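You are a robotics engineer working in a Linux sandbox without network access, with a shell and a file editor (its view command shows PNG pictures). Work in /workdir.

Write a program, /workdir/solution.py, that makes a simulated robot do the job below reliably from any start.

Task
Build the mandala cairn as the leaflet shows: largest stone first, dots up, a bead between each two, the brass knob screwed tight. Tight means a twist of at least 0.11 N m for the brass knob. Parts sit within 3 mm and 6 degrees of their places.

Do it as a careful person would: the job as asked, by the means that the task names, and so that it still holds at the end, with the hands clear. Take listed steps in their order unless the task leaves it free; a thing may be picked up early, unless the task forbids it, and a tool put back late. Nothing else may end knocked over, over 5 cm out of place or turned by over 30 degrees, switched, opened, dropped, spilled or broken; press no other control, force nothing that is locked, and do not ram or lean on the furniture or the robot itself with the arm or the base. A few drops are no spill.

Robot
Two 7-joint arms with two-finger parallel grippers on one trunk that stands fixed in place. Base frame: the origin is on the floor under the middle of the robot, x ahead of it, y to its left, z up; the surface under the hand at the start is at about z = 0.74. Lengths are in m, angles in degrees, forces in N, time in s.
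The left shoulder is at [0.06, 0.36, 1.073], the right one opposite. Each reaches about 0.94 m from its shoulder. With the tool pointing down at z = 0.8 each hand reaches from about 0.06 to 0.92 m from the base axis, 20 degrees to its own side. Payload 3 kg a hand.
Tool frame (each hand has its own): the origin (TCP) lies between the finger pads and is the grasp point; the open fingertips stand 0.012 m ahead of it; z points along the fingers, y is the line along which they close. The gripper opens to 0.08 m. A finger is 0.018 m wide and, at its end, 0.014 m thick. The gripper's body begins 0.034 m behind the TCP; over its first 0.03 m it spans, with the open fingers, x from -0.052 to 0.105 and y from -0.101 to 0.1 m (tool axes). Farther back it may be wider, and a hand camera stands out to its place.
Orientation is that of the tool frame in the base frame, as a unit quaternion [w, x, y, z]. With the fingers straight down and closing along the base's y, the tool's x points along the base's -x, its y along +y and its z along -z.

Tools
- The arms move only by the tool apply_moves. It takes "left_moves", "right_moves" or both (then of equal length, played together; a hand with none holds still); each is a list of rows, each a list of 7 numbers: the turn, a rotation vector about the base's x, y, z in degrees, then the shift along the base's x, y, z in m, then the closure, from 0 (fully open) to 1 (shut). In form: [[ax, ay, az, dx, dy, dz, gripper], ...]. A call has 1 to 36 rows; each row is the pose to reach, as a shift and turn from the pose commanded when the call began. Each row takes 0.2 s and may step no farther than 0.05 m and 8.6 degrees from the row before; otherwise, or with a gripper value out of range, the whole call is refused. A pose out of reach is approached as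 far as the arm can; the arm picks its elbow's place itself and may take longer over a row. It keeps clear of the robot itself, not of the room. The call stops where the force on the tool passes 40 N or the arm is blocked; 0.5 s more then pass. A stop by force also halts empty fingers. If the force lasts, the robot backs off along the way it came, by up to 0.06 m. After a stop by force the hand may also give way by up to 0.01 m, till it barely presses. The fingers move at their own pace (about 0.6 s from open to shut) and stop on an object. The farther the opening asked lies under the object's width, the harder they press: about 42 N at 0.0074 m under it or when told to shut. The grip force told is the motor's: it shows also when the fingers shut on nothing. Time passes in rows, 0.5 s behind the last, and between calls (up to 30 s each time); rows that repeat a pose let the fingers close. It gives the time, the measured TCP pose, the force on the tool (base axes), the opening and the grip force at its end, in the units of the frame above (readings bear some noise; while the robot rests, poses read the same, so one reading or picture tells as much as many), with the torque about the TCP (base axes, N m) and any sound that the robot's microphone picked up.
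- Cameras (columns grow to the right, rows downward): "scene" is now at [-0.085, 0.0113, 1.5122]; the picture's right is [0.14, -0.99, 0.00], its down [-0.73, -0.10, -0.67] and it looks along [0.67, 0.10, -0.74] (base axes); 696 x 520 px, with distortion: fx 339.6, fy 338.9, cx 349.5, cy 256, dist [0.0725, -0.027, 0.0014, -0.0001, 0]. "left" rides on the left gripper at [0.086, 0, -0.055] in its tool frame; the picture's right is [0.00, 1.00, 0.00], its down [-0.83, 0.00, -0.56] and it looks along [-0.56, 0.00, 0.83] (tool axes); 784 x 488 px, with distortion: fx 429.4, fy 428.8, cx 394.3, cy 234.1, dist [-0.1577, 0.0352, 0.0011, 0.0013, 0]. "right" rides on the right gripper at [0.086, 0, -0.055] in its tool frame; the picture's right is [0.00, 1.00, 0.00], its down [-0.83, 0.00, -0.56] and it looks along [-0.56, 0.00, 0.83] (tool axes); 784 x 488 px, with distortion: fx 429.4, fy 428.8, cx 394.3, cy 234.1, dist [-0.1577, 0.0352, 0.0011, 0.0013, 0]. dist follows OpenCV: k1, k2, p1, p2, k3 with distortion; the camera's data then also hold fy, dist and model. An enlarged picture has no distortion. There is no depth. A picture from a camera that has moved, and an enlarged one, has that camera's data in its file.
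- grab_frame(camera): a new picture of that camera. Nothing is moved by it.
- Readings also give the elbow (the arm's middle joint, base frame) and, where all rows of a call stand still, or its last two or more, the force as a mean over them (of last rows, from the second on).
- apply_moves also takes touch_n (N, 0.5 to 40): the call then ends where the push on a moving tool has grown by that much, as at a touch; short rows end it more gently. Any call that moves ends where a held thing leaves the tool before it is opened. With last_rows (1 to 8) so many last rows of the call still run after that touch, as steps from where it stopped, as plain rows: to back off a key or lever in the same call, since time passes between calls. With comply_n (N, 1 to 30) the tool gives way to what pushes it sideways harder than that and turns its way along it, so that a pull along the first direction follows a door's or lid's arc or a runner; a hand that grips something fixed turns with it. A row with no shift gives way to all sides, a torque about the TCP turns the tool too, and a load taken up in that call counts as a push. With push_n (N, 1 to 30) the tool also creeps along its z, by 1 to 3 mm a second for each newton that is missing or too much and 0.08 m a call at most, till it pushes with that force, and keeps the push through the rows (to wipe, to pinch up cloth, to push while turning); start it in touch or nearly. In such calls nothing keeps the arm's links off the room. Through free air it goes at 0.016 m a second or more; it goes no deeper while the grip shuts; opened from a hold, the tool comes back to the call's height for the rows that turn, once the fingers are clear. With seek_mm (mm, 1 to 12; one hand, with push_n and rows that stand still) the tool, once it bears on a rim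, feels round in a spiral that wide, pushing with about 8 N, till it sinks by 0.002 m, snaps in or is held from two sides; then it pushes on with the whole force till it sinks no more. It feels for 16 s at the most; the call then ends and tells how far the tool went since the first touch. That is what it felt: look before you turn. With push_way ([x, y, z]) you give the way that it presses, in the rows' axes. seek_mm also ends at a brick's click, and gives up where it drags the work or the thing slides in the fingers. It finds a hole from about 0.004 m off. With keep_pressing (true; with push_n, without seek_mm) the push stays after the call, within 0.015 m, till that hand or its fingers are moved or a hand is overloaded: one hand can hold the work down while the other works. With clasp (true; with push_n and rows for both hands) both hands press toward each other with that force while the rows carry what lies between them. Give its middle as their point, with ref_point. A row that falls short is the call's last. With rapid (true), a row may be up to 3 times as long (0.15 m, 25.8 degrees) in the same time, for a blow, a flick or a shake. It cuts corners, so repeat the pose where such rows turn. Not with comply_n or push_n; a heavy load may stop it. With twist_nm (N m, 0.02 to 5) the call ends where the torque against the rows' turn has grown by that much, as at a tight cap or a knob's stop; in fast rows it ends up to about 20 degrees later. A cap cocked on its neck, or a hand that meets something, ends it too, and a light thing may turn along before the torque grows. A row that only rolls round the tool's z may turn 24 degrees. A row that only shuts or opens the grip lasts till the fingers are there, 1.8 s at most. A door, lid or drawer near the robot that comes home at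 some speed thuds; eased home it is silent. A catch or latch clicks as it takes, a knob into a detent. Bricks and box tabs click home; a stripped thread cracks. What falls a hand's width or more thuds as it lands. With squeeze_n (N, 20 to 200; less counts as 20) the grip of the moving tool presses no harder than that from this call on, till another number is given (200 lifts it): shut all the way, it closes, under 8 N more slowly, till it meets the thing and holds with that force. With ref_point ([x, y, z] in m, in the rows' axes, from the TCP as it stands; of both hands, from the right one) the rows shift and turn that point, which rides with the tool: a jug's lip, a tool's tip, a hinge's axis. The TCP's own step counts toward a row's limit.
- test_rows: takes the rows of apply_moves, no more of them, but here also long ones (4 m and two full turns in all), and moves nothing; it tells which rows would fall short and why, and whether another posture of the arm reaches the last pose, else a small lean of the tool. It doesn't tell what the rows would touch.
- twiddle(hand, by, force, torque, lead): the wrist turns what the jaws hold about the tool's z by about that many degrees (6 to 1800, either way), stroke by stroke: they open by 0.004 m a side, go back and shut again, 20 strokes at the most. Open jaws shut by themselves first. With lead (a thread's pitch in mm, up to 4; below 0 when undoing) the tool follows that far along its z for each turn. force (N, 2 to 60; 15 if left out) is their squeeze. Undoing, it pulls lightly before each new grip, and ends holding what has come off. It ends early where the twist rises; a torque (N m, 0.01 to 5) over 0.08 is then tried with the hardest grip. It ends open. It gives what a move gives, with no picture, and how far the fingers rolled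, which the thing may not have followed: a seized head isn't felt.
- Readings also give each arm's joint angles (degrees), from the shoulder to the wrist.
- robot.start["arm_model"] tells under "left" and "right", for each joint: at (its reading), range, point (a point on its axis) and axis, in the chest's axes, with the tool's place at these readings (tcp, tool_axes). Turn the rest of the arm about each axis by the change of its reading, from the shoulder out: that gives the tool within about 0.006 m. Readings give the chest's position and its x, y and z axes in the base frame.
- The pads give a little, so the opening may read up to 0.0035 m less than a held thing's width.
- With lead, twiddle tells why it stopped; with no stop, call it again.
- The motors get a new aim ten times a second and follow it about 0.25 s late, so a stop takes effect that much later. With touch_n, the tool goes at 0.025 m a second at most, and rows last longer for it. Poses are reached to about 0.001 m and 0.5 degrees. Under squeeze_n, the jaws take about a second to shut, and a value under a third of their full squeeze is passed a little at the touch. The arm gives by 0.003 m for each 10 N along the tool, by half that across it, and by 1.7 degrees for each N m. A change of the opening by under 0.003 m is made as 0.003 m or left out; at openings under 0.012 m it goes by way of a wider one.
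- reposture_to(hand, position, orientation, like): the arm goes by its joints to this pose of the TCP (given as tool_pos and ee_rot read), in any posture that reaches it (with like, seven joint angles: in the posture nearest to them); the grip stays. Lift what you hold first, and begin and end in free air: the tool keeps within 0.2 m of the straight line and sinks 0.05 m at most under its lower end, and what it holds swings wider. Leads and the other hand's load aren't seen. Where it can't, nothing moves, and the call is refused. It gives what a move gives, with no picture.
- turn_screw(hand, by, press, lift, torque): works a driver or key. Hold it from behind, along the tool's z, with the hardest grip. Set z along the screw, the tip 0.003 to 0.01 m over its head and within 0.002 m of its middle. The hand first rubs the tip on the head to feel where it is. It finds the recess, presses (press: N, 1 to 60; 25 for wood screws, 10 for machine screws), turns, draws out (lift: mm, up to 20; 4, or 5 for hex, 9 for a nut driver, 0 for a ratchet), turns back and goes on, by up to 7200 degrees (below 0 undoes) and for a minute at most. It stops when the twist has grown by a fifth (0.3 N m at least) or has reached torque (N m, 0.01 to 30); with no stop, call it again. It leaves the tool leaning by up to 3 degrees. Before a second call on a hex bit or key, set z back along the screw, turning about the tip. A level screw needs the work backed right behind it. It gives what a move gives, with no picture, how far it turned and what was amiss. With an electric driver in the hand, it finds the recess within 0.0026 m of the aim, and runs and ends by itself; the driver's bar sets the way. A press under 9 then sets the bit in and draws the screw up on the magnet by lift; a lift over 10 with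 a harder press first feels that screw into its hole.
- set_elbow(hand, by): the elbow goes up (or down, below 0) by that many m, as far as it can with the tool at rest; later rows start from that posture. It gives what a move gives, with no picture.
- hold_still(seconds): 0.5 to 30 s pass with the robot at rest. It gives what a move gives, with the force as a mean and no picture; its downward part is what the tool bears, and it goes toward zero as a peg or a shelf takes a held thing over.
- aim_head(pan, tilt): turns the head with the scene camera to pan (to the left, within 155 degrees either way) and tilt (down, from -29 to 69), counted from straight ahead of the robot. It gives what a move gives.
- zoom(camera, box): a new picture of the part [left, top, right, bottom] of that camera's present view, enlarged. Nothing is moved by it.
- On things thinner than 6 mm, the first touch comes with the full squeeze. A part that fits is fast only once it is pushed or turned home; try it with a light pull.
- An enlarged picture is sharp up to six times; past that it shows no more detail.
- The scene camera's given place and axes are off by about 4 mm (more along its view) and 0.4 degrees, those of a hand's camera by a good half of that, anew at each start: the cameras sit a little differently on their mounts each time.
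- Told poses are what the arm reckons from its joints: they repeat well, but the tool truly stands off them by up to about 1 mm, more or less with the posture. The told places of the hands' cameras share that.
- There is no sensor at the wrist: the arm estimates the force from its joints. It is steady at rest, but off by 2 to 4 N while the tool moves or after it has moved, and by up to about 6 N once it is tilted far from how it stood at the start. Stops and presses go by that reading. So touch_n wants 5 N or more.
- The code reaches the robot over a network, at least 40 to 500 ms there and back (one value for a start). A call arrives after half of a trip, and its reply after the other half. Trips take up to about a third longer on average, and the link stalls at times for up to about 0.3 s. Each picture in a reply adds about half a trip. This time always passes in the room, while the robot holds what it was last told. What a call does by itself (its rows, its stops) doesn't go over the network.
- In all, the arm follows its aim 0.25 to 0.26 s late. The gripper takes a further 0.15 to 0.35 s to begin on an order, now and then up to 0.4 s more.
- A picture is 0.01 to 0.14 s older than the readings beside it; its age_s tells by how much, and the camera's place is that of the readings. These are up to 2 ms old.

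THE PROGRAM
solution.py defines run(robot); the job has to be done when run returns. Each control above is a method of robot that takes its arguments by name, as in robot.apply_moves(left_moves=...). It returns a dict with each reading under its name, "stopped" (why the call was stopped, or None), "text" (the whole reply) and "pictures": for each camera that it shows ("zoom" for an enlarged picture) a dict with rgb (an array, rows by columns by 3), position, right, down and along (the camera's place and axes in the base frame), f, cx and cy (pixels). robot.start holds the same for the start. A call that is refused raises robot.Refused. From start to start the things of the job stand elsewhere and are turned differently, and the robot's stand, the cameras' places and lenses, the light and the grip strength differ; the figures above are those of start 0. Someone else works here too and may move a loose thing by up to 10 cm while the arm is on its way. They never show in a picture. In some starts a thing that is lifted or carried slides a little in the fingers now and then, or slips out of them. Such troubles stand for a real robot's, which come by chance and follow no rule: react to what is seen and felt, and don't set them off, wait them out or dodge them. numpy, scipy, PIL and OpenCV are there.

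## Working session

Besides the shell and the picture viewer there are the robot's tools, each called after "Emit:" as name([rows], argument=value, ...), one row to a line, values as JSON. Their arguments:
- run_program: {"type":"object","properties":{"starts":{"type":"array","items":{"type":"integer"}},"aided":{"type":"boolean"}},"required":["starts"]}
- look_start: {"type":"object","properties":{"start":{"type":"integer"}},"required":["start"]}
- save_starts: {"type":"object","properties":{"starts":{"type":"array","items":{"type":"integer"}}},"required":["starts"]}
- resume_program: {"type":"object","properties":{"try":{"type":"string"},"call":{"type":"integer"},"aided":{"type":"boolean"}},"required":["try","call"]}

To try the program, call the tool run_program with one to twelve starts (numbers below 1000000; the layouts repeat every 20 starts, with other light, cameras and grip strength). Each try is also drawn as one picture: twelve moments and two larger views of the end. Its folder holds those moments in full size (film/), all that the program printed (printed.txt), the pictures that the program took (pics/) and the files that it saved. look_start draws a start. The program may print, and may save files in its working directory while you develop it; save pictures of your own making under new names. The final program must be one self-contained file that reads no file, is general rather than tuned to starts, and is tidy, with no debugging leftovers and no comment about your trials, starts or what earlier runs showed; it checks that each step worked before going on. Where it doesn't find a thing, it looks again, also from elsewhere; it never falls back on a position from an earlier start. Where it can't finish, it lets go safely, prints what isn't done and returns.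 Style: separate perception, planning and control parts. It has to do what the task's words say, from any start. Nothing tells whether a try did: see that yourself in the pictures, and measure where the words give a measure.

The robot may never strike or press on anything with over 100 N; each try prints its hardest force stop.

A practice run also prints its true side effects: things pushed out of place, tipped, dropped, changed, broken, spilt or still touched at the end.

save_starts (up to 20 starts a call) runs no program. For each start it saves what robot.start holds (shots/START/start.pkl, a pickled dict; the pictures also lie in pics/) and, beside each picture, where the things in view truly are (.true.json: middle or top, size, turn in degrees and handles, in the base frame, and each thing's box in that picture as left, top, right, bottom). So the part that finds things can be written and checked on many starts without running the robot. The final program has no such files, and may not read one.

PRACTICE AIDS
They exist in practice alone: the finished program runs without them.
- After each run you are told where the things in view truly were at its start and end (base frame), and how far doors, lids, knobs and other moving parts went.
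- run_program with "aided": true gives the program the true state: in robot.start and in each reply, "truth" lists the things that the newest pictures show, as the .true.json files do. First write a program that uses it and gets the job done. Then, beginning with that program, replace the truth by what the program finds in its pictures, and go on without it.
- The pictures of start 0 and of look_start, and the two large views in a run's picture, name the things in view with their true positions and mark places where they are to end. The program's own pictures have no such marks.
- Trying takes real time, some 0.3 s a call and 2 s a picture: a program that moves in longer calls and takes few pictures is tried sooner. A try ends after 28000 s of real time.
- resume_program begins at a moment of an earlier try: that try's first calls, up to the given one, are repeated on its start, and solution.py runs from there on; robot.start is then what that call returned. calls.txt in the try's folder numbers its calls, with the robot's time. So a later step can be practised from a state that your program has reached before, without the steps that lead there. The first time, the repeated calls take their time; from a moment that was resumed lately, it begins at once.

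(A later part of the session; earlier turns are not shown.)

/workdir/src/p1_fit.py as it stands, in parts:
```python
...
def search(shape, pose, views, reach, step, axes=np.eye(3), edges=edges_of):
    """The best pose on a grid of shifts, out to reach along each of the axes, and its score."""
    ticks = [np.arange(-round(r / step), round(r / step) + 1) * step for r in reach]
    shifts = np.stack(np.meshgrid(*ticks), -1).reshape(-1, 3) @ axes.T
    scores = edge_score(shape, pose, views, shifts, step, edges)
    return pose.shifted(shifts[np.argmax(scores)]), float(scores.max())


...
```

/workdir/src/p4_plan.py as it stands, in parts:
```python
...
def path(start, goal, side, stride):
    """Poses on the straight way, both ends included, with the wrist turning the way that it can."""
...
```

Emit:
run_program(starts=[3010,3011,3012,3013,3014,3015,3016,3017,3018,3019])

```text
start 3010: the program ran to its end; ended at 563 s after 239 calls; force stops 0; side effects: none; picture: runs/049_start3010/film.png
truly, at the start (base frame, m): drilled blue stone middle [0.589, 0.14, 0.759], turned -80.0 degrees; wooden bead middle [0.703, 0.149, 0.756], turned -90.0 degrees; drilled teal stone middle [0.693, -0.321, 0.758], turned 10.0 degrees; wooden bead middle [0.703, -0.231, 0.756], turned -90.0 degrees; drilled purple stone middle [0.693, 0.239, 0.758], turned 5.0 degrees; wooden bead middle [0.593, 0.239, 0.756], turned -90.0 degrees; drilled red stone middle [0.589, -0.247, 0.757], turned 99.0 degrees; brass knob middle [0.593, -0.321, 0.762], turned -90.0 degrees; cairn foot middle [0.663, -0.041, 0.827], turned -90.0 degrees; cairn work board middle [0.643, -0.041, 0.744], turned -90.0 degrees; cairn leaflet middle [0.952, 0.054, 0.873], turned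 -87.0 degrees
truly, at the end (base frame, m): drilled blue stone middle [0.663, -0.041, 0.787], turned -91.0 degrees; wooden bead middle [0.663, -0.041, 0.837], turned -132.0 degrees; drilled teal stone middle [0.663, -0.041, 0.82], turned 90.0 degrees; wooden bead middle [0.663, -0.041, 0.869], turned -67.0 degrees; drilled purple stone middle [0.663, -0.041, 0.853], turned -90.0 degrees; drilled red stone middle [0.663, -0.041, 0.884], turned 94.0 degrees; brass knob middle [0.663, -0.041, 0.905], turned -77.0 degrees; cairn foot middle [0.663, -0.041, 0.827], turned -90.0 degrees; cairn work board middle [0.643, -0.041, 0.744], turned -90.0 degrees
  43.9 s  the blue stone is on the rod
  78.6 s  the bead is on the rod
 113.6 s  the teal stone is on the rod
 135.5 s  the bead slipped out of the fingers
 143.9 s  the bead is not on the rod
 184.5 s  the bead is on the rod
 221.0 s  the purple stone is on the rod
 253.3 s  the bead is on the rod
 285.7 s  the red stone is on the rod
 322.9 s  the brass knob is on the rod
 562.8 s  the cairn is built and the knob is tight

start 3011: the program ran to its end; ended at 575 s after 266 calls; force stops 0; side effects: none; picture: runs/049_start3011/film.png
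truly, at the start (base frame, m): drilled blue stone middle [0.553, 0.199, 0.759], turned -15.0 degrees; wooden bead middle [0.653, 0.199, 0.756], turned -90.0 degrees; drilled teal stone middle [0.643, -0.271, 0.758], turned 10.0 degrees; wooden bead middle [0.643, -0.189, 0.756], turned -127.0 degrees; drilled purple stone middle [0.643, 0.289, 0.758], turned 5.0 degrees; wooden bead middle [0.543, 0.289, 0.756], turned -90.0 degrees; drilled red stone middle [0.572, -0.195, 0.757], turned 168.0 degrees; brass knob middle [0.554, -0.266, 0.762], turned 115.0 degrees; cairn foot middle [0.613, 0.009, 0.827], turned -90.0 degrees; cairn work board middle [0.593, 0.009, 0.744], turned -90.0 degrees; cairn leaflet middle [0.901, -0.031, 0.873], turned -84.0 degrees
truly, at the end (base frame, m): drilled blue stone middle [0.612, 0.008, 0.787], turned -90.0 degrees; wooden bead middle [0.613, 0.007, 0.869], turned -116.0 degrees; drilled teal stone middle [0.613, 0.007, 0.82], turned 91.0 degrees; wooden bead middle [0.612, 0.007, 0.837], turned -103.0 degrees; drilled purple stone middle [0.613, 0.007, 0.853], turned -90.0 degrees; drilled red stone middle [0.613, 0.007, 0.884], turned -89.0 degrees; brass knob middle [0.613, 0.008, 0.905], turned 133.0 degrees; cairn foot middle [0.613, 0.008, 0.827], turned -90.0 degrees; cairn work board middle [0.593, 0.009, 0.744], turned -90.0 degrees
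  30.1 s  the blue stone slipped out of the fingers
  40.9 s  the blue stone is not on the rod
  82.5 s  the blue stone is on the rod
 115.2 s  the bead is on the rod
 135.4 s  the teal stone slipped out of the fingers
 146.0 s  the teal stone is not on the rod
 187.9 s  the teal stone is on the rod
 220.2 s  the bead is on the rod
 254.8 s  the purple stone is on the rod
 285.8 s  the bead is on the rod
 318.8 s  the red stone is on the rod
 357.0 s  the brass knob is on the rod
 574.9 s  the cairn is built and the knob is tight

start 3012: the program ran to its end; ended at 574 s after 212 calls; force stops 0; side effects: none; picture: runs/049_start3012/film.png
truly, at the start (base frame, m): drilled blue stone middle [0.553, 0.149, 0.759], turned -15.0 degrees; wooden bead middle [0.653, 0.149, 0.756], turned -90.0 degrees; drilled teal stone middle [0.643, -0.321, 0.758], turned 10.0 degrees; wooden bead middle [0.653, -0.231, 0.756], turned -90.0 degrees; drilled purple stone middle [0.643, 0.239, 0.758], turned 5.0 degrees; wooden bead middle [0.543, 0.239, 0.756], turned -90.0 degrees; drilled red stone middle [0.553, -0.231, 0.757], turned -10.0 degrees; brass knob middle [0.533, -0.325, 0.762], turned 85.0 degrees; cairn foot middle [0.613, -0.041, 0.827], turned -90.0 degrees; cairn work board middle [0.593, -0.041, 0.744], turned -90.0 degrees; cairn leaflet middle [0.92, -0.08, 0.873], turned -102.0 degrees
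truly, at the end (base frame, m): drilled blue stone middle [0.613, -0.041, 0.787], turned -88.0 degrees; wooden bead middle [0.613, -0.041, 0.869], turned -126.0 degrees; drilled teal stone middle [0.613, -0.04, 0.82], turned 92.0 degrees; wooden bead middle [0.613, -0.04, 0.837], turned -55.0 degrees; drilled purple stone middle [0.613, -0.041, 0.853], turned -88.0 degrees; drilled red stone middle [0.614, -0.041, 0.884], turned 94.0 degrees; brass knob middle [0.613, -0.041, 0.905], turned 99.0 degrees; cairn foot middle [0.613, -0.041, 0.827], turned -90.0 degrees; cairn work board middle [0.593, -0.041, 0.744], turned -90.0 degrees
  44.5 s  the blue stone is on the rod
  77.4 s  the bead is on the rod
 111.2 s  the teal stone is on the rod
 143.4 s  the bead is on the rod
 177.9 s  the purple stone is on the rod
 209.5 s  the bead is on the rod
 243.0 s  the red stone is on the rod
 279.9 s  the brass knob is on the rod
 573.8 s  the cairn is built and the knob is tight

start 3013: the program ran to its end; ended at 552 s after 211 calls; force stops 0; side effects: none; picture: runs/049_start3013/film.png
truly, at the start (base frame, m): drilled blue stone middle [0.522, 0.194, 0.759], turned 25.0 degrees; wooden bead middle [0.61, 0.209, 0.756], turned 92.0 degrees; drilled teal stone middle [0.593, -0.271, 0.758], turned 10.0 degrees; wooden bead middle [0.603, -0.181, 0.756], turned -90.0 degrees; drilled purple stone middle [0.593, 0.289, 0.758], turned 5.0 degrees; wooden bead middle [0.493, 0.289, 0.756], turned -90.0 degrees; drilled red stone middle [0.503, -0.181, 0.757], turned -10.0 degrees; brass knob middle [0.501, -0.259, 0.762], turned -17.0 degrees; cairn foot middle [0.563, 0.009, 0.827], turned -90.0 degrees; cairn work board middle [0.543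, 0.009, 0.744], turned -90.0 degrees; cairn leaflet middle [0.853, -0.072, 0.873], turned -102.0 degrees
truly, at the end (base frame, m): drilled blue stone middle [0.563, 0.008, 0.787], turned -91.0 degrees; wooden bead middle [0.563, 0.008, 0.869], turned 55.0 degrees; drilled teal stone middle [0.563, 0.008, 0.82], turned 90.0 degrees; wooden bead middle [0.563, 0.008, 0.837], turned -59.0 degrees; drilled purple stone middle [0.562, 0.008, 0.853], turned -89.0 degrees; drilled red stone middle [0.562, 0.008, 0.884], turned 92.0 degrees; brass knob middle [0.563, 0.008, 0.905], turned 9.0 degrees; cairn foot middle [0.563, 0.008, 0.827], turned -90.0 degrees; cairn work board middle [0.543, 0.009, 0.744], turned -90.0 degrees
  50.5 s  the blue stone is on the rod
  87.3 s  the bead is on the rod
 125.4 s  the teal stone is on the rod
 161.8 s  the bead is on the rod
 200.1 s  the purple stone is on the rod
 235.6 s  the bead is on the rod
 272.6 s  the red stone is on the rod
 313.5 s  the brass knob is on the rod
 551.7 s  the cairn is built and the knob is tight

start 3014: the program ran to its end; ended at 586 s after 239 calls; force stops 0; side effects: none; picture: runs/049_start3014/film.png
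truly, at the start (base frame, m): drilled blue stone middle [0.603, 0.199, 0.759], turned -15.0 degrees; wooden bead middle [0.703, 0.199, 0.756], turned -90.0 degrees; drilled teal stone middle [0.693, -0.271, 0.758], turned 10.0 degrees; wooden bead middle [0.703, -0.181, 0.756], turned -90.0 degrees; drilled purple stone middle [0.693, 0.289, 0.758], turned 5.0 degrees; wooden bead middle [0.582, 0.302, 0.756], turned -18.0 degrees; drilled red stone middle [0.603, -0.181, 0.757], turned -10.0 degrees; brass knob middle [0.593, -0.271, 0.762], turned -90.0 degrees; cairn foot middle [0.663, 0.009, 0.827], turned -90.0 degrees; cairn work board middle [0.643, 0.009, 0.744], turned -90.0 degrees
truly, at the end (base frame, m): drilled blue stone middle [0.663, 0.009, 0.787], turned -90.0 degrees; wooden bead middle [0.663, 0.009, 0.869], turned -100.0 degrees; drilled teal stone middle [0.663, 0.009, 0.82], turned 90.0 degrees; wooden bead middle [0.663, 0.009, 0.837], turned -59.0 degrees; drilled purple stone middle [0.663, 0.009, 0.853], turned -91.0 degrees; drilled red stone middle [0.663, 0.009, 0.884], turned 92.0 degrees; brass knob middle [0.663, 0.009, 0.905], turned -75.0 degrees; cairn foot middle [0.663, 0.009, 0.827], turned -90.0 degrees; cairn work board middle [0.643, 0.009, 0.744], turned -90.0 degrees
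  47.5 s  the blue stone is on the rod
  83.7 s  the bead is on the rod
 120.0 s  the teal stone is on the rod
 155.0 s  the bead is on the rod
 192.4 s  the purple stone is on the rod
 215.0 s  the bead slipped out of the fingers
 225.4 s  the bead is not on the rod
 266.4 s  the bead is on the rod
 303.0 s  the red stone is on the rod
 342.6 s  the brass knob is on the rod
 585.9 s  the cairn is built and the knob is tight

start 3015: the program ran to its end; ended at 572 s after 233 calls; force stops 0; side effects: none; picture: runs/049_start3015/film.png
truly, at the start (base frame, m): drilled blue stone middle [0.653, 0.099, 0.759], turned -15.0 degrees; wooden bead middle [0.739, 0.091, 0.756], turned 140.0 degrees; drilled teal stone middle [0.743, -0.371, 0.758], turned 10.0 degrees; wooden bead middle [0.753, -0.281, 0.756], turned -90.0 degrees; drilled purple stone middle [0.743, 0.189, 0.758], turned 5.0 degrees; wooden bead middle [0.643, 0.189, 0.756], turned -90.0 degrees; drilled red stone middle [0.643, -0.287, 0.757], turned -82.0 degrees; brass knob middle [0.643, -0.371, 0.762], turned -90.0 degrees; cairn foot middle [0.713, -0.091, 0.827], turned -90.0 degrees; cairn work board middle [0.693, -0.091, 0.744], turned -90.0 degrees
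truly, at the end (base frame, m): drilled blue stone middle [0.713, -0.091, 0.787], turned -91.0 degrees; wooden bead middle [0.712, -0.091, 0.869], turned 101.0 degrees; drilled teal stone middle [0.713, -0.091, 0.82], turned 90.0 degrees; wooden bead middle [0.713, -0.091, 0.837], turned -66.0 degrees; drilled purple stone middle [0.713, -0.091, 0.853], turned -90.0 degrees; drilled red stone middle [0.713, -0.091, 0.884], turned -88.0 degrees; brass knob middle [0.713, -0.091, 0.905], turned -77.0 degrees; cairn foot middle [0.713, -0.091, 0.827], turned -90.0 degrees; cairn work board middle [0.693, -0.091, 0.744], turned -90.0 degrees
  33.4 s  the blue stone does not lie as it was seen
  81.3 s  the blue stone is on the rod
 119.4 s  the bead is on the rod
 155.5 s  the teal stone is on the rod
 188.7 s  the bead is on the rod
 229.8 s  the purple stone is on the rod
 267.3 s  the bead is on the rod
 301.8 s  the red stone is on the rod
 339.6 s  the brass knob is on the rod
 572.3 s  the cairn is built and the knob is tight

start 3016: the program ran to its end; ended at 661 s after 213 calls; force stops 0; side effects: none; picture: runs/049_start3016/film.png
truly, at the start (base frame, m): drilled blue stone middle [0.403, 0.199, 0.759], turned -15.0 degrees; wooden bead middle [0.493, 0.214, 0.756], turned 153.0 degrees; drilled teal stone middle [0.493, -0.271, 0.758], turned 10.0 degrees; wooden bead middle [0.503, -0.181, 0.756], turned -90.0 degrees; drilled purple stone middle [0.508, 0.302, 0.758], turned -162.0 degrees; wooden bead middle [0.393, 0.289, 0.756], turned -90.0 degrees; drilled red stone middle [0.403, -0.181, 0.757], turned -10.0 degrees; brass knob middle [0.398, -0.291, 0.762], turned 12.0 degrees; cairn leaflet middle [0.728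, -0.04, 0.873], turned -93.0 degrees
truly, at the end (base frame, m): drilled blue stone middle [0.463, 0.009, 0.787], turned -90.0 degrees; wooden bead middle [0.463, 0.01, 0.869], turned 116.0 degrees; drilled teal stone middle [0.463, 0.009, 0.82], turned 89.0 degrees; wooden bead middle [0.464, 0.009, 0.837], turned -57.0 degrees; drilled purple stone middle [0.463, 0.01, 0.853], turned 90.0 degrees; drilled red stone middle [0.463, 0.01, 0.884], turned 91.0 degrees; brass knob middle [0.463, 0.009, 0.905], turned 33.0 degrees; cairn foot middle [0.463, 0.009, 0.827], turned -90.0 degrees; cairn work board middle [0.443, 0.009, 0.744], turned -90.0 degrees
  51.8 s  the blue stone is on the rod
  90.4 s  the bead is on the rod
 129.6 s  the teal stone is on the rod
 167.3 s  the bead is on the rod
 207.4 s  the purple stone is on the rod
 244.5 s  the bead is on the rod
 283.1 s  the red stone is on the rod
 326.1 s  the brass knob is on the rod
 661.0 s  the cairn is built and the knob is tight

start 3017: the program ran to its end; ended at 587 s after 228 calls; force stops 0; side effects: none; picture: runs/049_start3017/film.png
truly, at the start (base frame, m): drilled blue stone middle [0.553, 0.149, 0.759], turned -15.0 degrees; wooden bead middle [0.653, 0.149, 0.756], turned -90.0 degrees; drilled teal stone middle [0.643, -0.321, 0.758], turned 10.0 degrees; wooden bead middle [0.668, -0.224, 0.756], turned -157.0 degrees; drilled purple stone middle [0.643, 0.239, 0.758], turned 5.0 degrees; wooden bead middle [0.543, 0.239, 0.756], turned -90.0 degrees; drilled red stone middle [0.553, -0.231, 0.757], turned -10.0 degrees; brass knob middle [0.543, -0.321, 0.762], turned -90.0 degrees; cairn foot middle [0.613, -0.041, 0.827], turned -90.0 degrees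; cairn work board middle [0.593, -0.041, 0.744], turned -90.0 degrees
truly, at the end (base frame, m): drilled blue stone middle [0.613, -0.041, 0.787], turned -89.0 degrees; wooden bead middle [0.614, -0.041, 0.869], turned -129.0 degrees; drilled teal stone middle [0.614, -0.041, 0.82], turned 90.0 degrees; wooden bead middle [0.614, -0.041, 0.837], turned -124.0 degrees; drilled purple stone middle [0.614, -0.041, 0.853], turned -90.0 degrees; drilled red stone middle [0.614, -0.041, 0.884], turned 91.0 degrees; brass knob middle [0.614, -0.041, 0.905], turned -77.0 degrees; cairn foot middle [0.614, -0.041, 0.827], turned -90.0 degrees; cairn work board middle [0.593, -0.041, 0.744], turned -90.0 degrees
  47.8 s  the blue stone is on the rod
  84.1 s  the bead is on the rod
 121.9 s  the teal stone is on the rod
 136.0 s  the bead does not lie as it was seen
 180.2 s  the bead is on the rod
 219.3 s  the purple stone is on the rod
 254.2 s  the bead is on the rod
 290.6 s  the red stone is on the rod
 331.3 s  the brass knob is on the rod
 586.6 s  the cairn is built and the knob is tight

start 3018: the program ran to its end; ended at 595 s after 229 calls; force stops 0; side effects: none; picture: runs/049_start3018/film.png
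truly, at the start (base frame, m): drilled blue stone middle [0.553, 0.099, 0.759], turned -15.0 degrees; wooden bead middle [0.653, 0.099, 0.756], turned -90.0 degrees; drilled teal stone middle [0.643, -0.371, 0.758], turned 10.0 degrees; wooden bead middle [0.653, -0.281, 0.756], turned -90.0 degrees; drilled purple stone middle [0.662, 0.192, 0.758], turned 178.0 degrees; wooden bead middle [0.543, 0.189, 0.756], turned -90.0 degrees; drilled red stone middle [0.553, -0.281, 0.757], turned -10.0 degrees; brass knob middle [0.543, -0.371, 0.762], turned -90.0 degrees; cairn foot middle [0.613, -0.091, 0.827], turned -90.0 degrees; cairn work board middle [0.593, -0.091, 0.744], turned -90.0 degrees; cairn leaflet middle [0.892, -0.16, 0.873], turned -89.0 degrees
truly, at the end (base frame, m): drilled blue stone middle [0.612, -0.09, 0.787], turned -91.0 degrees; wooden bead middle [0.613, -0.09, 0.869], turned -118.0 degrees; drilled teal stone middle [0.612, -0.09, 0.82], turned 89.0 degrees; wooden bead middle [0.612, -0.09, 0.837], turned -59.0 degrees; drilled purple stone middle [0.612, -0.09, 0.853], turned 90.0 degrees; drilled red stone middle [0.612, -0.09, 0.884], turned 92.0 degrees; brass knob middle [0.612, -0.09, 0.905], turned -74.0 degrees; cairn foot middle [0.612, -0.09, 0.827], turned -90.0 degrees; cairn work board middle [0.593, -0.091, 0.744], turned -90.0 degrees
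  50.2 s  the blue stone is on the rod
  88.7 s  the bead is on the rod
 127.1 s  the teal stone does not show in line with the foot
 162.2 s  the teal stone is on the rod
 192.6 s  the bead sits on the shoulder where the thread ends
 210.7 s  the bead is on the rod
 249.9 s  the purple stone is on the rod
 286.6 s  the bead is on the rod
 325.2 s  the red stone is on the rod
 367.8 s  the brass knob is on the rod
 595.1 s  the cairn is built and the knob is tight

start 3019: the program ran to its end; ended at 578 s after 211 calls; force stops 0; side effects: none; picture: runs/049_start3019/film.png
truly, at the start (base frame, m): drilled blue stone middle [0.603, 0.099, 0.759], turned -15.0 degrees; wooden bead middle [0.703, 0.099, 0.756], turned -90.0 degrees; drilled teal stone middle [0.709, -0.353, 0.758], turned 149.0 degrees; wooden bead middle [0.703, -0.281, 0.756], turned -90.0 degrees; drilled purple stone middle [0.693, 0.189, 0.758], turned 5.0 degrees; wooden bead middle [0.593, 0.189, 0.756], turned -90.0 degrees; drilled red stone middle [0.603, -0.281, 0.757], turned -10.0 degrees; brass knob middle [0.593, -0.371, 0.762], turned -90.0 degrees; cairn foot middle [0.663, -0.091, 0.827], turned -90.0 degrees; cairn work board middle [0.643, -0.091, 0.744], turned -90.0 degrees
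truly, at the end (base frame, m): drilled blue stone middle [0.664, -0.091, 0.787], turned -91.0 degrees; wooden bead middle [0.664, -0.091, 0.869], turned -127.0 degrees; drilled teal stone middle [0.663, -0.091, 0.82], turned -91.0 degrees; wooden bead middle [0.664, -0.091, 0.837], turned -57.0 degrees; drilled purple stone middle [0.664, -0.091, 0.853], turned -91.0 degrees; drilled red stone middle [0.664, -0.091, 0.884], turned 89.0 degrees; brass knob middle [0.663, -0.091, 0.905], turned -77.0 degrees; cairn foot middle [0.663, -0.091, 0.827], turned -90.0 degrees; cairn work board middle [0.643, -0.091, 0.744], turned -90.0 degrees
  56.1 s  the blue stone is on the rod
  95.6 s  the bead is on the rod
 137.0 s  the teal stone is on the rod
 173.8 s  the bead is on the rod
 216.2 s  the purple stone is on the rod
 255.0 s  the bead is on the rod
 293.6 s  the red stone is on the rod
 336.0 s  the brass knob is on the rod
 577.3 s  the cairn is built and the knob is tight
```

```bash
cd /workdir; cat > dev/t39.py <<'E'
import sys,glob,json,cv2,numpy as np,re
rows=[]
for d in sys.argv[1:]:
    calls=[l.split() for l in open(d+'/calls.txt')]
    times=[float(l.split()[0]) for l in open(d+'/printed.txt') if re.search('stone is on the rod',l)]
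    ims=[]
    frames=[c for c in calls if c[3]=='grab_frame']
    picks=[]
    for t in times:
        picks.append(min(frames,key=lambda c:abs(float(c[1])-t)))
    picks.append(frames[-1])
    for c in picks:
        f=[g for k in (0,-1,1) for g in glob.glob(f'{d}/pics/{int(c[0])+k:03d}_*.png')][0]
        im=cv2.imread(f); ims.append(cv2.resize(im[40:400,180:620],(220,180)))
    row=np.hstack(ims); cv2.putText(row,d[-4:],(3,16),0,0.55,(0,255,255),2); rows.append(row)
cv2.imwrite('pics/a.png',np.vstack(rows))
E
python3 dev/t39.py runs/049_start301*
```

```text
Traceback (most recent call last):
  File "/workdir/dev/t39.py", line 13, in <module>
    f=[g for k in (0,-1,1) for g in glob.glob(f'{d}/pics/{int(c[0])+k:03d}_*.png')][0]
      ~~~~~~~~~~~~~~~~~~~~~~~~~~~~~~~~~~~~~~~~~~~~~~~~~~~~~~~~~~~~~~~~~~~~~~~~~~~~~^^^
IndexError: list index out of range
```

View /workdir/pics/a.png

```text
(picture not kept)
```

```bash
cd /workdir; ls runs/049_start3011/pics/*.png | xargs -n1 basename | tr '\n' ' '; echo; grep grab_frame runs/049_start3011/calls.txt | awk '{printf "%s@%s ",$1,$2}'
```

```text
000_left.png 000_right.png 000_scene.png 002_left.png 003_right.png 006_zoom.png 008_zoom.png 010_left.png 013_left.png 015_zoom.png 018_zoom.png 021_left.png 032_left.png 034_zoom.png 036_zoom.png 039_left.png 041_left.png 042_right.png 045_zoom.png 047_zoom.png 050_zoom.png 052_zoom.png 056_left.png 063_left.png 064_zoom.png 068_zoom.png 073_left.png 076_left.png 078_zoom.png 081_zoom.png 084_left.png 092_left.png 093_zoom.png 097_zoom.png 101_left.png 104_right.png 106_zoom.png 108_zoom.png 112_right.png 121_right.png 124_zoom.png 126_zoom.png 128_right.png 131_left.png 132_right.png 134_zoom.png 136_zoom.png 139_zoom.png 141_zoom.png 144_right.png 151_right.png 152_zoom.png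 156_zoom.png 160_right.png 162_right.png 165_zoom.png 167_zoom.png 170_right.png 177_right.png 178_zoom.png 181_zoom.png 186_right.png 188_left.png 190_zoom.png 192_zoom.png 196_left.png 202_left.png 203_zoom.png 207_zoom.png 211_left.png 214_left.png 216_zoom.png 218_zoom.png 221_left.png 228_left.png 229_zoom.png 232_zoom.png 236_left.png 239_right.png 241_zoom.png 243_zoom.png 246_right.png 253_right.png 254_zoom.png 257_zoom.png 261_right.png 264_right.png 266_zoom.png 268_zoom.png 271_right.png 278_right.png 279_zoom.png 288_right.png 306_right.png 307_right.png 
2@1.8 3@2.3 9@10.2 11@13.3 18@23.2 26@35.7 32@41.0 34@44.2 35@44.8 46@62.3 52@72.2 60@82.6 62@85.7 69@95.6 75@105.2 83@115.2 85@118.4 92@128.5 100@141.1 106@146.1 108@149.4 109@150.0 120@167.2 126@177.5 134@188.0 136@191.2 143@200.6 149@209.9 157@220.3 159@223.4 166@233.9 172@244.3 180@254.9 182@258.1 189@267.5 195@276.4 203@285.9 205@289.1 212@299.3 218@310.0 226@318.9 228@322.1 235@331.7 241@341.1 251@357.1 264@571.6 265@571.8 
```

```bash
cd /workdir; cat > dev/t39.py <<'E'
import sys,glob,json,cv2,numpy as np,re,os
rows=[]
for d in sys.argv[1:]:
    calls=[l.split() for l in open(d+'/calls.txt')]
    times=[float(l.split()[0]) for l in open(d+'/printed.txt') if re.search('stone is on the rod',l)]
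    frames=[float(c[1]) for c in calls if c[3]=='grab_frame']
    files=[f for f in sorted(glob.glob(d+'/pics/*.png')) if 'zoom' not in f and not os.path.basename(f).startswith('000')]
    assert len(files)==len(frames),(d,len(files),len(frames))
    picks=[int(np.argmin([abs(f-t) for f in frames])) for t in times]+[len(frames)-1]
    ims=[cv2.resize(cv2.imread(files[k])[90:400,220:570],(210,186),interpolation=cv2.INTER_AREA) for k in picks]
    row=np.hstack(ims); cv2.putText(row,d[-4:],(3,16),0,0.55,(0,255,255),2); rows.append(row)
h=len(rows)//2
cv2.imwrite('pics/b.png',np.hstack([np.vstack(rows[:h]),np.vstack(rows[h:])]))
E
python3 dev/t39.py runs/049_start301* && echo ok
```

```text
ok
```

View /workdir/pics/b.png

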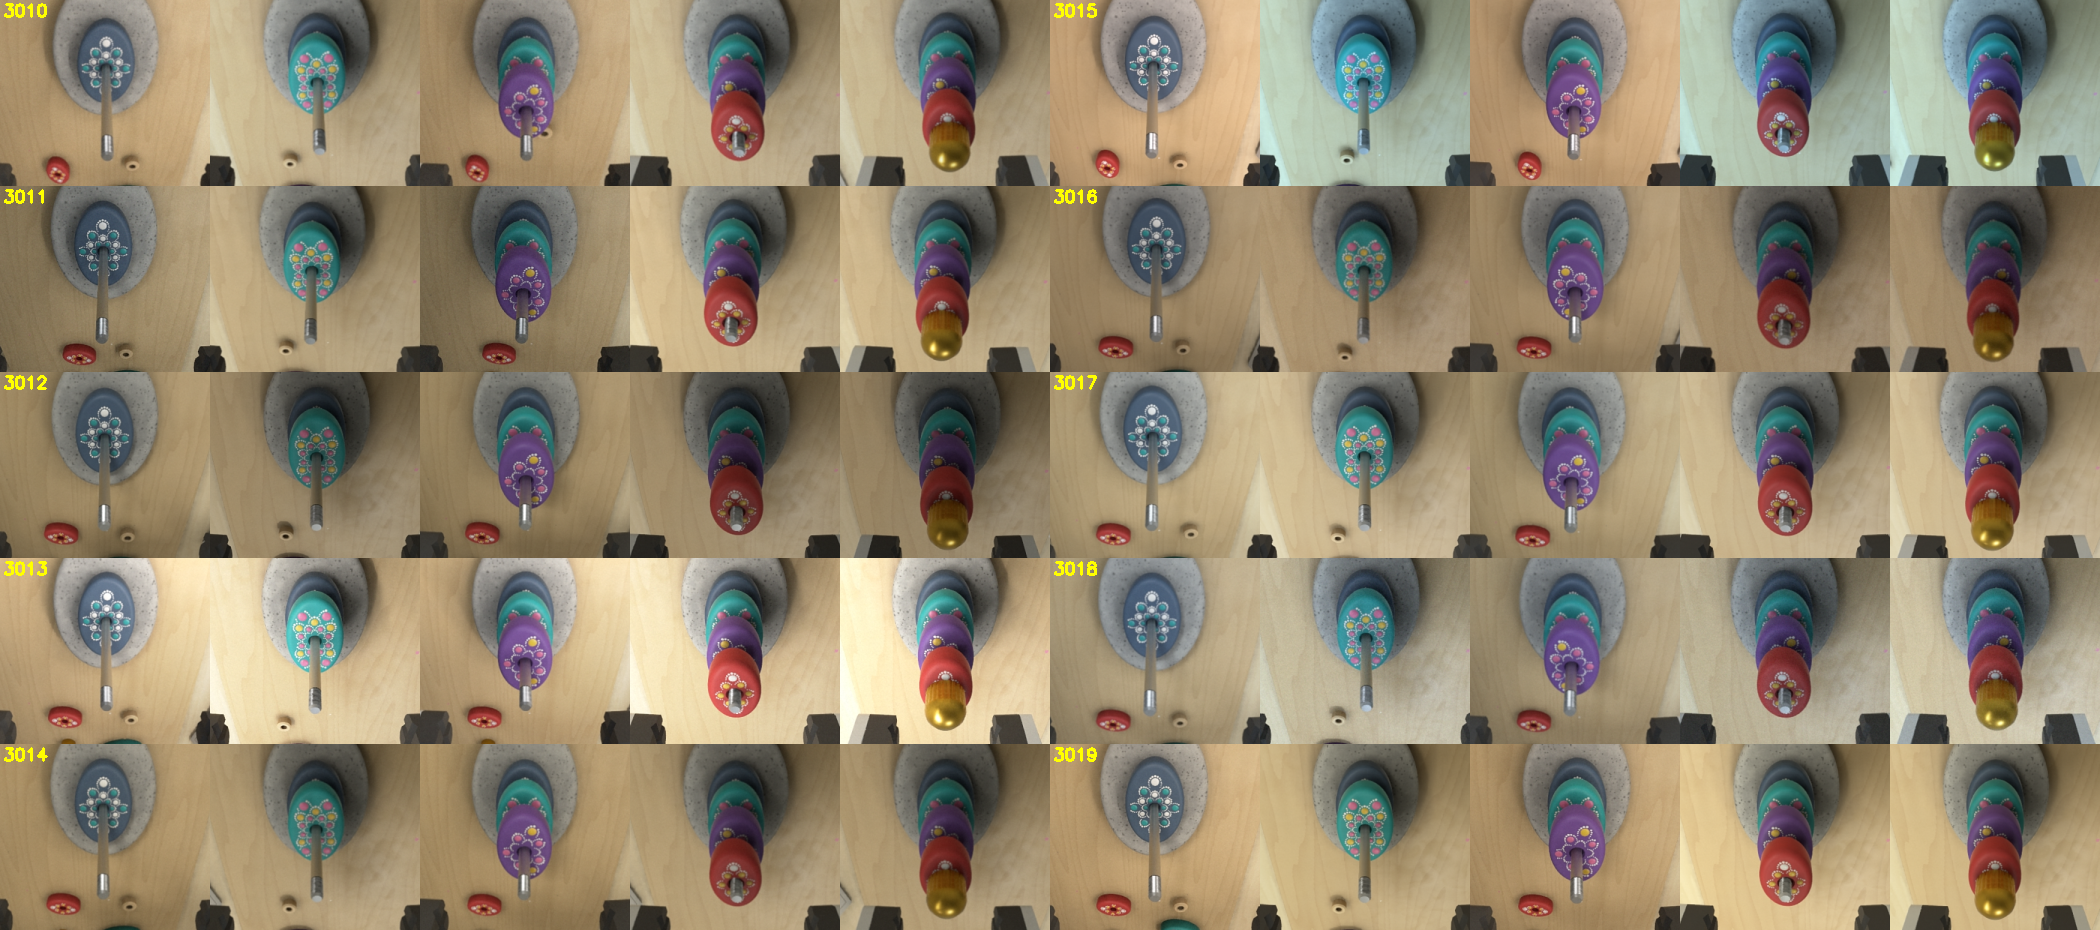

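Emit:
run_program(starts=[3020,3021,3022,3023,3024,3025,3026,3027,3028,3029])

```text
start 3020: the program ran to its end; ended at 528 s after 211 calls; force stops 0; side effects: none; picture: runs/050_start3020/film.png
truly, at the start (base frame, m): drilled blue stone middle [0.544, 0.307, 0.759], turned 136.0 degrees; wooden bead middle [0.653, 0.299, 0.756], turned -90.0 degrees; drilled teal stone middle [0.643, -0.171, 0.758], turned 10.0 degrees; wooden bead middle [0.633, -0.079, 0.756], turned -136.0 degrees; drilled purple stone middle [0.643, 0.389, 0.758], turned 5.0 degrees; wooden bead middle [0.543, 0.389, 0.756], turned -90.0 degrees; drilled red stone middle [0.553, -0.081, 0.757], turned -10.0 degrees; brass knob middle [0.543, -0.171, 0.762], turned -90.0 degrees; cairn foot middle [0.613, 0.109, 0.827], turned -90.0 degrees; cairn work board middle [0.593, 0.109, 0.744], turned -90.0 degrees; cairn leaflet middle [0.903, 0.19, 0.873], turned -85.0 degrees
truly, at the end (base frame, m): drilled blue stone middle [0.612, 0.109, 0.787], turned 92.0 degrees; wooden bead middle [0.613, 0.109, 0.869], turned -126.0 degrees; drilled teal stone middle [0.613, 0.109, 0.82], turned 90.0 degrees; wooden bead middle [0.613, 0.109, 0.837], turned -114.0 degrees; drilled purple stone middle [0.613, 0.109, 0.853], turned -90.0 degrees; drilled red stone middle [0.613, 0.109, 0.884], turned 91.0 degrees; brass knob middle [0.613, 0.109, 0.905], turned -66.0 degrees; cairn foot middle [0.613, 0.109, 0.827], turned -90.0 degrees; cairn work board middle [0.593, 0.109, 0.744], turned -90.0 degrees
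  40.3 s  the blue stone is on the rod
  72.1 s  the bead is on the rod
 106.6 s  the teal stone is on the rod
 138.6 s  the bead is on the rod
 171.9 s  the purple stone is on the rod
 203.0 s  the bead is on the rod
 236.8 s  the red stone is on the rod
 274.1 s  the brass knob is on the rod
 527.6 s  the cairn is built and the knob is tight

start 3021: the program ran to its end; ended at 523 s after 224 calls; force stops 0; side effects: none; picture: runs/050_start3021/film.png
truly, at the start (base frame, m): drilled blue stone middle [0.553, 0.199, 0.759], turned -15.0 degrees; wooden bead middle [0.641, 0.184, 0.756], turned -80.0 degrees; drilled teal stone middle [0.643, -0.271, 0.758], turned 10.0 degrees; wooden bead middle [0.641, -0.166, 0.756], turned -141.0 degrees; drilled purple stone middle [0.627, 0.286, 0.758], turned 80.0 degrees; wooden bead middle [0.543, 0.289, 0.756], turned -90.0 degrees; drilled red stone middle [0.553, -0.181, 0.757], turned -10.0 degrees; brass knob middle [0.543, -0.271, 0.762], turned -90.0 degrees; cairn foot middle [0.613, 0.009, 0.827], turned -90.0 degrees; cairn work board middle [0.593, 0.009, 0.744], turned -90.0 degrees; cairn leaflet middle [0.874, -0.027, 0.873], turned -87.0 degrees
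truly, at the end (base frame, m): drilled blue stone middle [0.613, 0.009, 0.787], turned -90.0 degrees; wooden bead middle [0.613, 0.009, 0.869], turned -113.0 degrees; drilled teal stone middle [0.613, 0.009, 0.82], turned 90.0 degrees; wooden bead middle [0.613, 0.009, 0.837], turned -113.0 degrees; drilled purple stone middle [0.613, 0.009, 0.853], turned 91.0 degrees; drilled red stone middle [0.612, 0.009, 0.884], turned 92.0 degrees; brass knob middle [0.613, 0.009, 0.905], turned -75.0 degrees; cairn foot middle [0.613, 0.009, 0.827], turned -90.0 degrees; cairn work board middle [0.593, 0.009, 0.744], turned -90.0 degrees
  23.3 s  the blue stone does not lie as it was seen
  64.8 s  the blue stone is on the rod
  98.4 s  the bead is on the rod
 132.9 s  the teal stone is on the rod
 165.1 s  the bead is on the rod
 199.1 s  the purple stone is on the rod
 231.1 s  the bead is on the rod
 265.3 s  the red stone is on the rod
 303.8 s  the brass knob is on the rod
 522.4 s  the cairn is built and the knob is tight

start 3022: the program ran to its end; ended at 590 s after 234 calls; force stops 0; side effects: none; picture: runs/050_start3022/film.png
truly, at the start (base frame, m): drilled blue stone middle [0.503, 0.199, 0.759], turned -15.0 degrees; wooden bead middle [0.622, 0.185, 0.756], turned 180.0 degrees; drilled teal stone middle [0.593, -0.271, 0.758], turned 10.0 degrees; wooden bead middle [0.603, -0.181, 0.756], turned -90.0 degrees; drilled purple stone middle [0.593, 0.289, 0.758], turned 5.0 degrees; wooden bead middle [0.493, 0.289, 0.756], turned -90.0 degrees; drilled red stone middle [0.516, -0.162, 0.757], turned -63.0 degrees; brass knob middle [0.493, -0.271, 0.762], turned -90.0 degrees; cairn foot middle [0.563, 0.009, 0.827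], turned -90.0 degrees; cairn work board middle [0.543, 0.009, 0.744], turned -90.0 degrees; cairn leaflet middle [0.865, -0.012, 0.873], turned -96.0 degrees
truly, at the end (base frame, m): drilled blue stone middle [0.563, 0.01, 0.787], turned -89.0 degrees; wooden bead middle [0.563, 0.01, 0.869], turned 145.0 degrees; drilled teal stone middle [0.563, 0.01, 0.82], turned 90.0 degrees; wooden bead middle [0.563, 0.01, 0.837], turned -61.0 degrees; drilled purple stone middle [0.563, 0.01, 0.853], turned -89.0 degrees; drilled red stone middle [0.563, 0.01, 0.884], turned -92.0 degrees; brass knob middle [0.563, 0.01, 0.905], turned -61.0 degrees; cairn foot middle [0.563, 0.01, 0.827], turned -90.0 degrees; cairn work board middle [0.543, 0.009, 0.744], turned -90.0 degrees
  49.0 s  the blue stone is on the rod
  86.6 s  the bead is on the rod
 125.2 s  the teal stone is on the rod
 139.4 s  the bead does not lie as it was seen
 184.1 s  the bead is on the rod
 224.3 s  the purple stone is on the rod
 260.4 s  the bead is on the rod
 295.5 s  the red stone is on the rod
 325.9 s  the knob caught on the rod
 348.7 s  the brass knob is on the rod
 589.5 s  the cairn is built and the knob is tight

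start 3023: the program ran to its end; ended at 570 s after 239 calls; force stops 0; side effects: none; picture: runs/050_start3023/film.png
truly, at the start (base frame, m): drilled blue stone middle [0.553, 0.249, 0.759], turned -15.0 degrees; wooden bead middle [0.64, 0.231, 0.756], turned -136.0 degrees; drilled teal stone middle [0.643, -0.221, 0.758], turned 10.0 degrees; wooden bead middle [0.653, -0.131, 0.756], turned -90.0 degrees; drilled purple stone middle [0.643, 0.339, 0.758], turned 5.0 degrees; wooden bead middle [0.528, 0.324, 0.756], turned -109.0 degrees; drilled red stone middle [0.553, -0.131, 0.757], turned -10.0 degrees; brass knob middle [0.535, -0.234, 0.762], turned -32.0 degrees; cairn foot middle [0.613, 0.059, 0.827], turned -90.0 degrees; cairn work board middle [0.593, 0.059, 0.744], turned -90.0 degrees
truly, at the end (base frame, m): drilled blue stone middle [0.613, 0.059, 0.787], turned -91.0 degrees; wooden bead middle [0.613, 0.059, 0.869], turned -165.0 degrees; drilled teal stone middle [0.613, 0.059, 0.82], turned 90.0 degrees; wooden bead middle [0.613, 0.059, 0.837], turned -56.0 degrees; drilled purple stone middle [0.613, 0.058, 0.853], turned -91.0 degrees; drilled red stone middle [0.613, 0.059, 0.884], turned 93.0 degrees; brass knob middle [0.613, 0.059, 0.905], turned -17.0 degrees; cairn foot middle [0.613, 0.059, 0.827], turned -90.0 degrees; cairn work board middle [0.593, 0.059, 0.744], turned -90.0 degrees
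  42.7 s  the blue stone is on the rod
  75.3 s  the bead is on the rod
  95.5 s  the teal stone slipped out of the fingers
 106.7 s  the teal stone is not on the rod
 146.8 s  the teal stone is on the rod
 178.7 s  the bead is on the rod
 212.9 s  the purple stone is on the rod
 243.8 s  the bead is on the rod
 276.9 s  the red stone is on the rod
 314.0 s  the brass knob is on the rod
 570.0 s  the cairn is built and the knob is tight

start 3024: the program ran to its end; ended at 509 s after 209 calls; force stops 0; side effects: none; picture: runs/050_start3024/film.png
truly, at the start (base frame, m): drilled blue stone middle [0.603, 0.199, 0.759], turned -15.0 degrees; wooden bead middle [0.703, 0.199, 0.756], turned -90.0 degrees; drilled teal stone middle [0.693, -0.271, 0.758], turned 10.0 degrees; wooden bead middle [0.703, -0.181, 0.756], turned -90.0 degrees; drilled purple stone middle [0.689, 0.298, 0.758], turned -5.0 degrees; wooden bead middle [0.593, 0.289, 0.756], turned -90.0 degrees; drilled red stone middle [0.603, -0.181, 0.757], turned -10.0 degrees; brass knob middle [0.593, -0.271, 0.762], turned -90.0 degrees; cairn foot middle [0.663, 0.009, 0.827], turned -90.0 degrees; cairn work board middle [0.643, 0.009, 0.744], turned -90.0 degrees
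truly, at the end (base frame, m): drilled blue stone middle [0.663, 0.009, 0.787], turned -91.0 degrees; wooden bead middle [0.663, 0.01, 0.869], turned -117.0 degrees; drilled teal stone middle [0.663, 0.009, 0.82], turned 89.0 degrees; wooden bead middle [0.663, 0.009, 0.837], turned -67.0 degrees; drilled purple stone middle [0.663, 0.01, 0.853], turned -90.0 degrees; drilled red stone middle [0.663, 0.009, 0.884], turned 91.0 degrees; brass knob middle [0.663, 0.009, 0.905], turned -74.0 degrees; cairn foot middle [0.663, 0.009, 0.827], turned -90.0 degrees; cairn work board middle [0.643, 0.009, 0.744], turned -90.0 degrees
  45.4 s  the blue stone is on the rod
  80.6 s  the bead is on the rod
 116.4 s  the teal stone is on the rod
 150.6 s  the bead is on the rod
 186.5 s  the purple stone is on the rod
 220.4 s  the bead is on the rod
 255.6 s  the red stone is on the rod
 295.2 s  the brass knob is on the rod
 509.4 s  the cairn is built and the knob is tight

start 3025: the program ran to its end; ended at 696 s after 284 calls; force stops 0; side effects: none; picture: runs/050_start3025/film.png
truly, at the start (base frame, m): drilled blue stone middle [0.553, 0.149, 0.759], turned -15.0 degrees; wooden bead middle [0.653, 0.149, 0.756], turned -90.0 degrees; drilled teal stone middle [0.643, -0.321, 0.758], turned 10.0 degrees; wooden bead middle [0.66, -0.248, 0.756], turned 141.0 degrees; drilled purple stone middle [0.643, 0.239, 0.758], turned 5.0 degrees; wooden bead middle [0.543, 0.239, 0.756], turned -90.0 degrees; drilled red stone middle [0.562, -0.231, 0.757], turned -14.0 degrees; brass knob middle [0.543, -0.321, 0.762], turned -90.0 degrees; cairn foot middle [0.613, -0.041, 0.827], turned -90.0 degrees; cairn work board middle [0.593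, -0.041, 0.744], turned -90.0 degrees
truly, at the end (base frame, m): drilled blue stone middle [0.613, -0.041, 0.787], turned -90.0 degrees; wooden bead middle [0.613, -0.041, 0.869], turned -119.0 degrees; drilled teal stone middle [0.613, -0.04, 0.82], turned 88.0 degrees; wooden bead middle [0.613, -0.041, 0.837], turned 164.0 degrees; drilled purple stone middle [0.613, -0.041, 0.853], turned -91.0 degrees; drilled red stone middle [0.614, -0.041, 0.884], turned 90.0 degrees; brass knob middle [0.613, -0.041, 0.905], turned -62.0 degrees; cairn foot middle [0.613, -0.041, 0.827], turned -90.0 degrees; cairn work board middle [0.593, -0.041, 0.744], turned -90.0 degrees
  48.3 s  the blue stone is on the rod
  84.9 s  the bead is on the rod
 121.8 s  the teal stone is on the rod
 143.5 s  the bead slipped out of the fingers
 153.3 s  the bead is not on the rod
 195.2 s  the bead is on the rod
 217.4 s  the purple stone slipped out of the fingers
 230.4 s  the purple stone is not on the rod
 277.5 s  the purple stone is on the rod
 312.1 s  the bead is on the rod
 348.7 s  the red stone is on the rod
 377.1 s  the knob caught on the rod
 387.6 s  the knob caught on the rod
 409.5 s  the brass knob is on the rod
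 695.5 s  the cairn is built and the knob is tight

start 3026: the program ran to its end; ended at 583 s after 212 calls; force stops 0; side effects: none; picture: runs/050_start3026/film.png
truly, at the start (base frame, m): drilled blue stone middle [0.639, 0.142, 0.759], turned 18.0 degrees; wooden bead middle [0.753, 0.149, 0.756], turned -90.0 degrees; drilled teal stone middle [0.743, -0.321, 0.758], turned 10.0 degrees; wooden bead middle [0.753, -0.231, 0.756], turned -90.0 degrees; drilled purple stone middle [0.743, 0.239, 0.758], turned 5.0 degrees; wooden bead middle [0.643, 0.239, 0.756], turned -90.0 degrees; drilled red stone middle [0.666, -0.219, 0.757], turned 121.0 degrees; brass knob middle [0.643, -0.321, 0.762], turned -90.0 degrees; cairn foot middle [0.713, -0.041, 0.827], turned -90.0 degrees; cairn work board middle [0.693, -0.041, 0.744], turned -90.0 degrees
truly, at the end (base frame, m): drilled blue stone middle [0.713, -0.042, 0.787], turned -90.0 degrees; wooden bead middle [0.713, -0.042, 0.869], turned -131.0 degrees; drilled teal stone middle [0.713, -0.042, 0.82], turned 89.0 degrees; wooden bead middle [0.713, -0.042, 0.837], turned -61.0 degrees; drilled purple stone middle [0.713, -0.042, 0.853], turned -92.0 degrees; drilled red stone middle [0.713, -0.042, 0.884], turned 87.0 degrees; brass knob middle [0.713, -0.042, 0.905], turned -77.0 degrees; cairn foot middle [0.713, -0.042, 0.827], turned -90.0 degrees; cairn work board middle [0.693, -0.041, 0.744], turned -90.0 degrees
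  54.5 s  the blue stone is on the rod
  92.8 s  the bead is on the rod
 132.2 s  the teal stone is on the rod
 169.4 s  the bead is on the rod
 210.7 s  the purple stone is on the rod
 248.6 s  the bead is on the rod
 283.2 s  the red stone is on the rod
 324.4 s  the brass knob is on the rod
 583.1 s  the cairn is built and the knob is tight

start 3027: the program ran to its end; ended at 504 s after 209 calls; force stops 0; side effects: none; picture: runs/050_start3027/film.png
truly, at the start (base frame, m): drilled blue stone middle [0.588, 0.213, 0.759], turned -97.0 degrees; wooden bead middle [0.684, 0.2, 0.756], turned -55.0 degrees; drilled teal stone middle [0.682, -0.256, 0.758], turned -69.0 degrees; wooden bead middle [0.703, -0.181, 0.756], turned -90.0 degrees; drilled purple stone middle [0.693, 0.289, 0.758], turned 5.0 degrees; wooden bead middle [0.593, 0.289, 0.756], turned -90.0 degrees; drilled red stone middle [0.603, -0.181, 0.757], turned -10.0 degrees; brass knob middle [0.593, -0.271, 0.762], turned -90.0 degrees; cairn foot middle [0.663, 0.009, 0.827], turned -90.0 degrees; cairn work board middle [0.643, 0.009, 0.744], turned -90.0 degrees
truly, at the end (base frame, m): drilled blue stone middle [0.663, 0.009, 0.787], turned -91.0 degrees; wooden bead middle [0.663, 0.008, 0.869], turned -88.0 degrees; drilled teal stone middle [0.664, 0.009, 0.82], turned -91.0 degrees; wooden bead middle [0.663, 0.009, 0.837], turned -58.0 degrees; drilled purple stone middle [0.663, 0.008, 0.853], turned -89.0 degrees; drilled red stone middle [0.663, 0.008, 0.884], turned 89.0 degrees; brass knob middle [0.663, 0.009, 0.905], turned -72.0 degrees; cairn foot middle [0.663, 0.009, 0.827], turned -90.0 degrees; cairn work board middle [0.643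, 0.009, 0.744], turned -90.0 degrees
  43.6 s  the blue stone is on the rod
  78.8 s  the bead is on the rod
 113.3 s  the teal stone is on the rod
 147.6 s  the bead is on the rod
 183.9 s  the purple stone is on the rod
 217.0 s  the bead is on the rod
 251.9 s  the red stone is on the rod
 290.8 s  the brass knob is on the rod
 504.0 s  the cairn is built and the knob is tight

start 3028: the program ran to its end; ended at 584 s after 239 calls; force stops 0; side effects: none; picture: runs/050_start3028/film.png
truly, at the start (base frame, m): drilled blue stone middle [0.553, 0.099, 0.759], turned -15.0 degrees; wooden bead middle [0.653, 0.099, 0.756], turned -90.0 degrees; drilled teal stone middle [0.625, -0.367, 0.758], turned 89.0 degrees; wooden bead middle [0.653, -0.281, 0.756], turned -90.0 degrees; drilled purple stone middle [0.643, 0.189, 0.758], turned 5.0 degrees; wooden bead middle [0.536, 0.183, 0.756], turned -2.0 degrees; drilled red stone middle [0.553, -0.281, 0.757], turned -10.0 degrees; brass knob middle [0.543, -0.371, 0.762], turned -90.0 degrees; cairn leaflet middle [0.881, -0.038, 0.873], turned -95.0 degrees; cairn foot middle [0.613, -0.091, 0.827], turned -90.0 degrees; cairn work board middle [0.593, -0.091, 0.744], turned -90.0 degrees
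truly, at the end (base frame, m): drilled blue stone middle [0.613, -0.091, 0.787], turned -90.0 degrees; wooden bead middle [0.613, -0.091, 0.869], turned -119.0 degrees; drilled teal stone middle [0.613, -0.091, 0.82], turned 88.0 degrees; wooden bead middle [0.613, -0.091, 0.837], turned -68.0 degrees; drilled purple stone middle [0.613, -0.09, 0.853], turned -92.0 degrees; drilled red stone middle [0.613, -0.091, 0.884], turned 90.0 degrees; brass knob middle [0.613, -0.091, 0.905], turned -67.0 degrees; cairn foot middle [0.613, -0.091, 0.827], turned -90.0 degrees; cairn work board middle [0.593, -0.091, 0.744], turned -90.0 degrees
  45.1 s  the blue stone is on the rod
  81.3 s  the bead is on the rod
 115.5 s  the teal stone is on the rod
 148.8 s  the bead is on the rod
 185.7 s  the purple stone is on the rod
 218.3 s  the bead is on the rod
 239.2 s  the red stone slipped out of the fingers
 251.4 s  the red stone is not on the rod
 295.8 s  the red stone is on the rod
 335.2 s  the brass knob is on the rod
 583.6 s  the cairn is built and the knob is tight

start 3029: the program ran to its end; ended at 737 s after 309 calls; force stops 0; side effects: none; picture: runs/050_start3029/film.png
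truly, at the start (base frame, m): drilled blue stone middle [0.603, 0.199, 0.759], turned -15.0 degrees; wooden bead middle [0.703, 0.199, 0.756], turned -90.0 degrees; drilled teal stone middle [0.693, -0.271, 0.758], turned 10.0 degrees; wooden bead middle [0.712, -0.195, 0.756], turned 52.0 degrees; drilled purple stone middle [0.693, 0.289, 0.758], turned 5.0 degrees; wooden bead middle [0.593, 0.289, 0.756], turned -90.0 degrees; drilled red stone middle [0.603, -0.181, 0.757], turned -10.0 degrees; brass knob middle [0.583, -0.289, 0.762], turned 69.0 degrees; cairn foot middle [0.663, 0.009, 0.827], turned -90.0 degrees; cairn work board middle [0.643, 0.009, 0.744], turned -90.0 degrees
truly, at the end (base frame, m): drilled blue stone middle [0.663, 0.008, 0.787], turned -91.0 degrees; wooden bead middle [0.663, 0.008, 0.869], turned -69.0 degrees; drilled teal stone middle [0.663, 0.008, 0.82], turned 90.0 degrees; wooden bead middle [0.662, 0.008, 0.837], turned 78.0 degrees; drilled purple stone middle [0.663, 0.008, 0.853], turned -89.0 degrees; drilled red stone middle [0.662, 0.008, 0.884], turned 90.0 degrees; brass knob middle [0.663, 0.008, 0.905], turned 105.0 degrees; cairn foot middle [0.663, 0.008, 0.827], turned -90.0 degrees; cairn work board middle [0.643, 0.009, 0.744], turned -90.0 degrees
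  48.0 s  the blue stone is on the rod
  85.0 s  the bead is on the rod
 122.5 s  the teal stone is on the rod
 158.8 s  the bead is on the rod
 196.8 s  the purple stone is on the rod
 220.8 s  the bead slipped out of the fingers
 231.5 s  the bead is not on the rod
 241.0 s  the bead has to be laid right first
 315.2 s  the bead is on the rod
 337.6 s  the red stone slipped out of the fingers
 350.8 s  the red stone is not on the rod
 397.9 s  the red stone is on the rod
 420.6 s  the brass knob slipped out of the fingers
 426.4 s  the brass knob is not on the rod
 482.3 s  the brass knob is on the rod
 737.2 s  the cairn is built and the knob is tight
```

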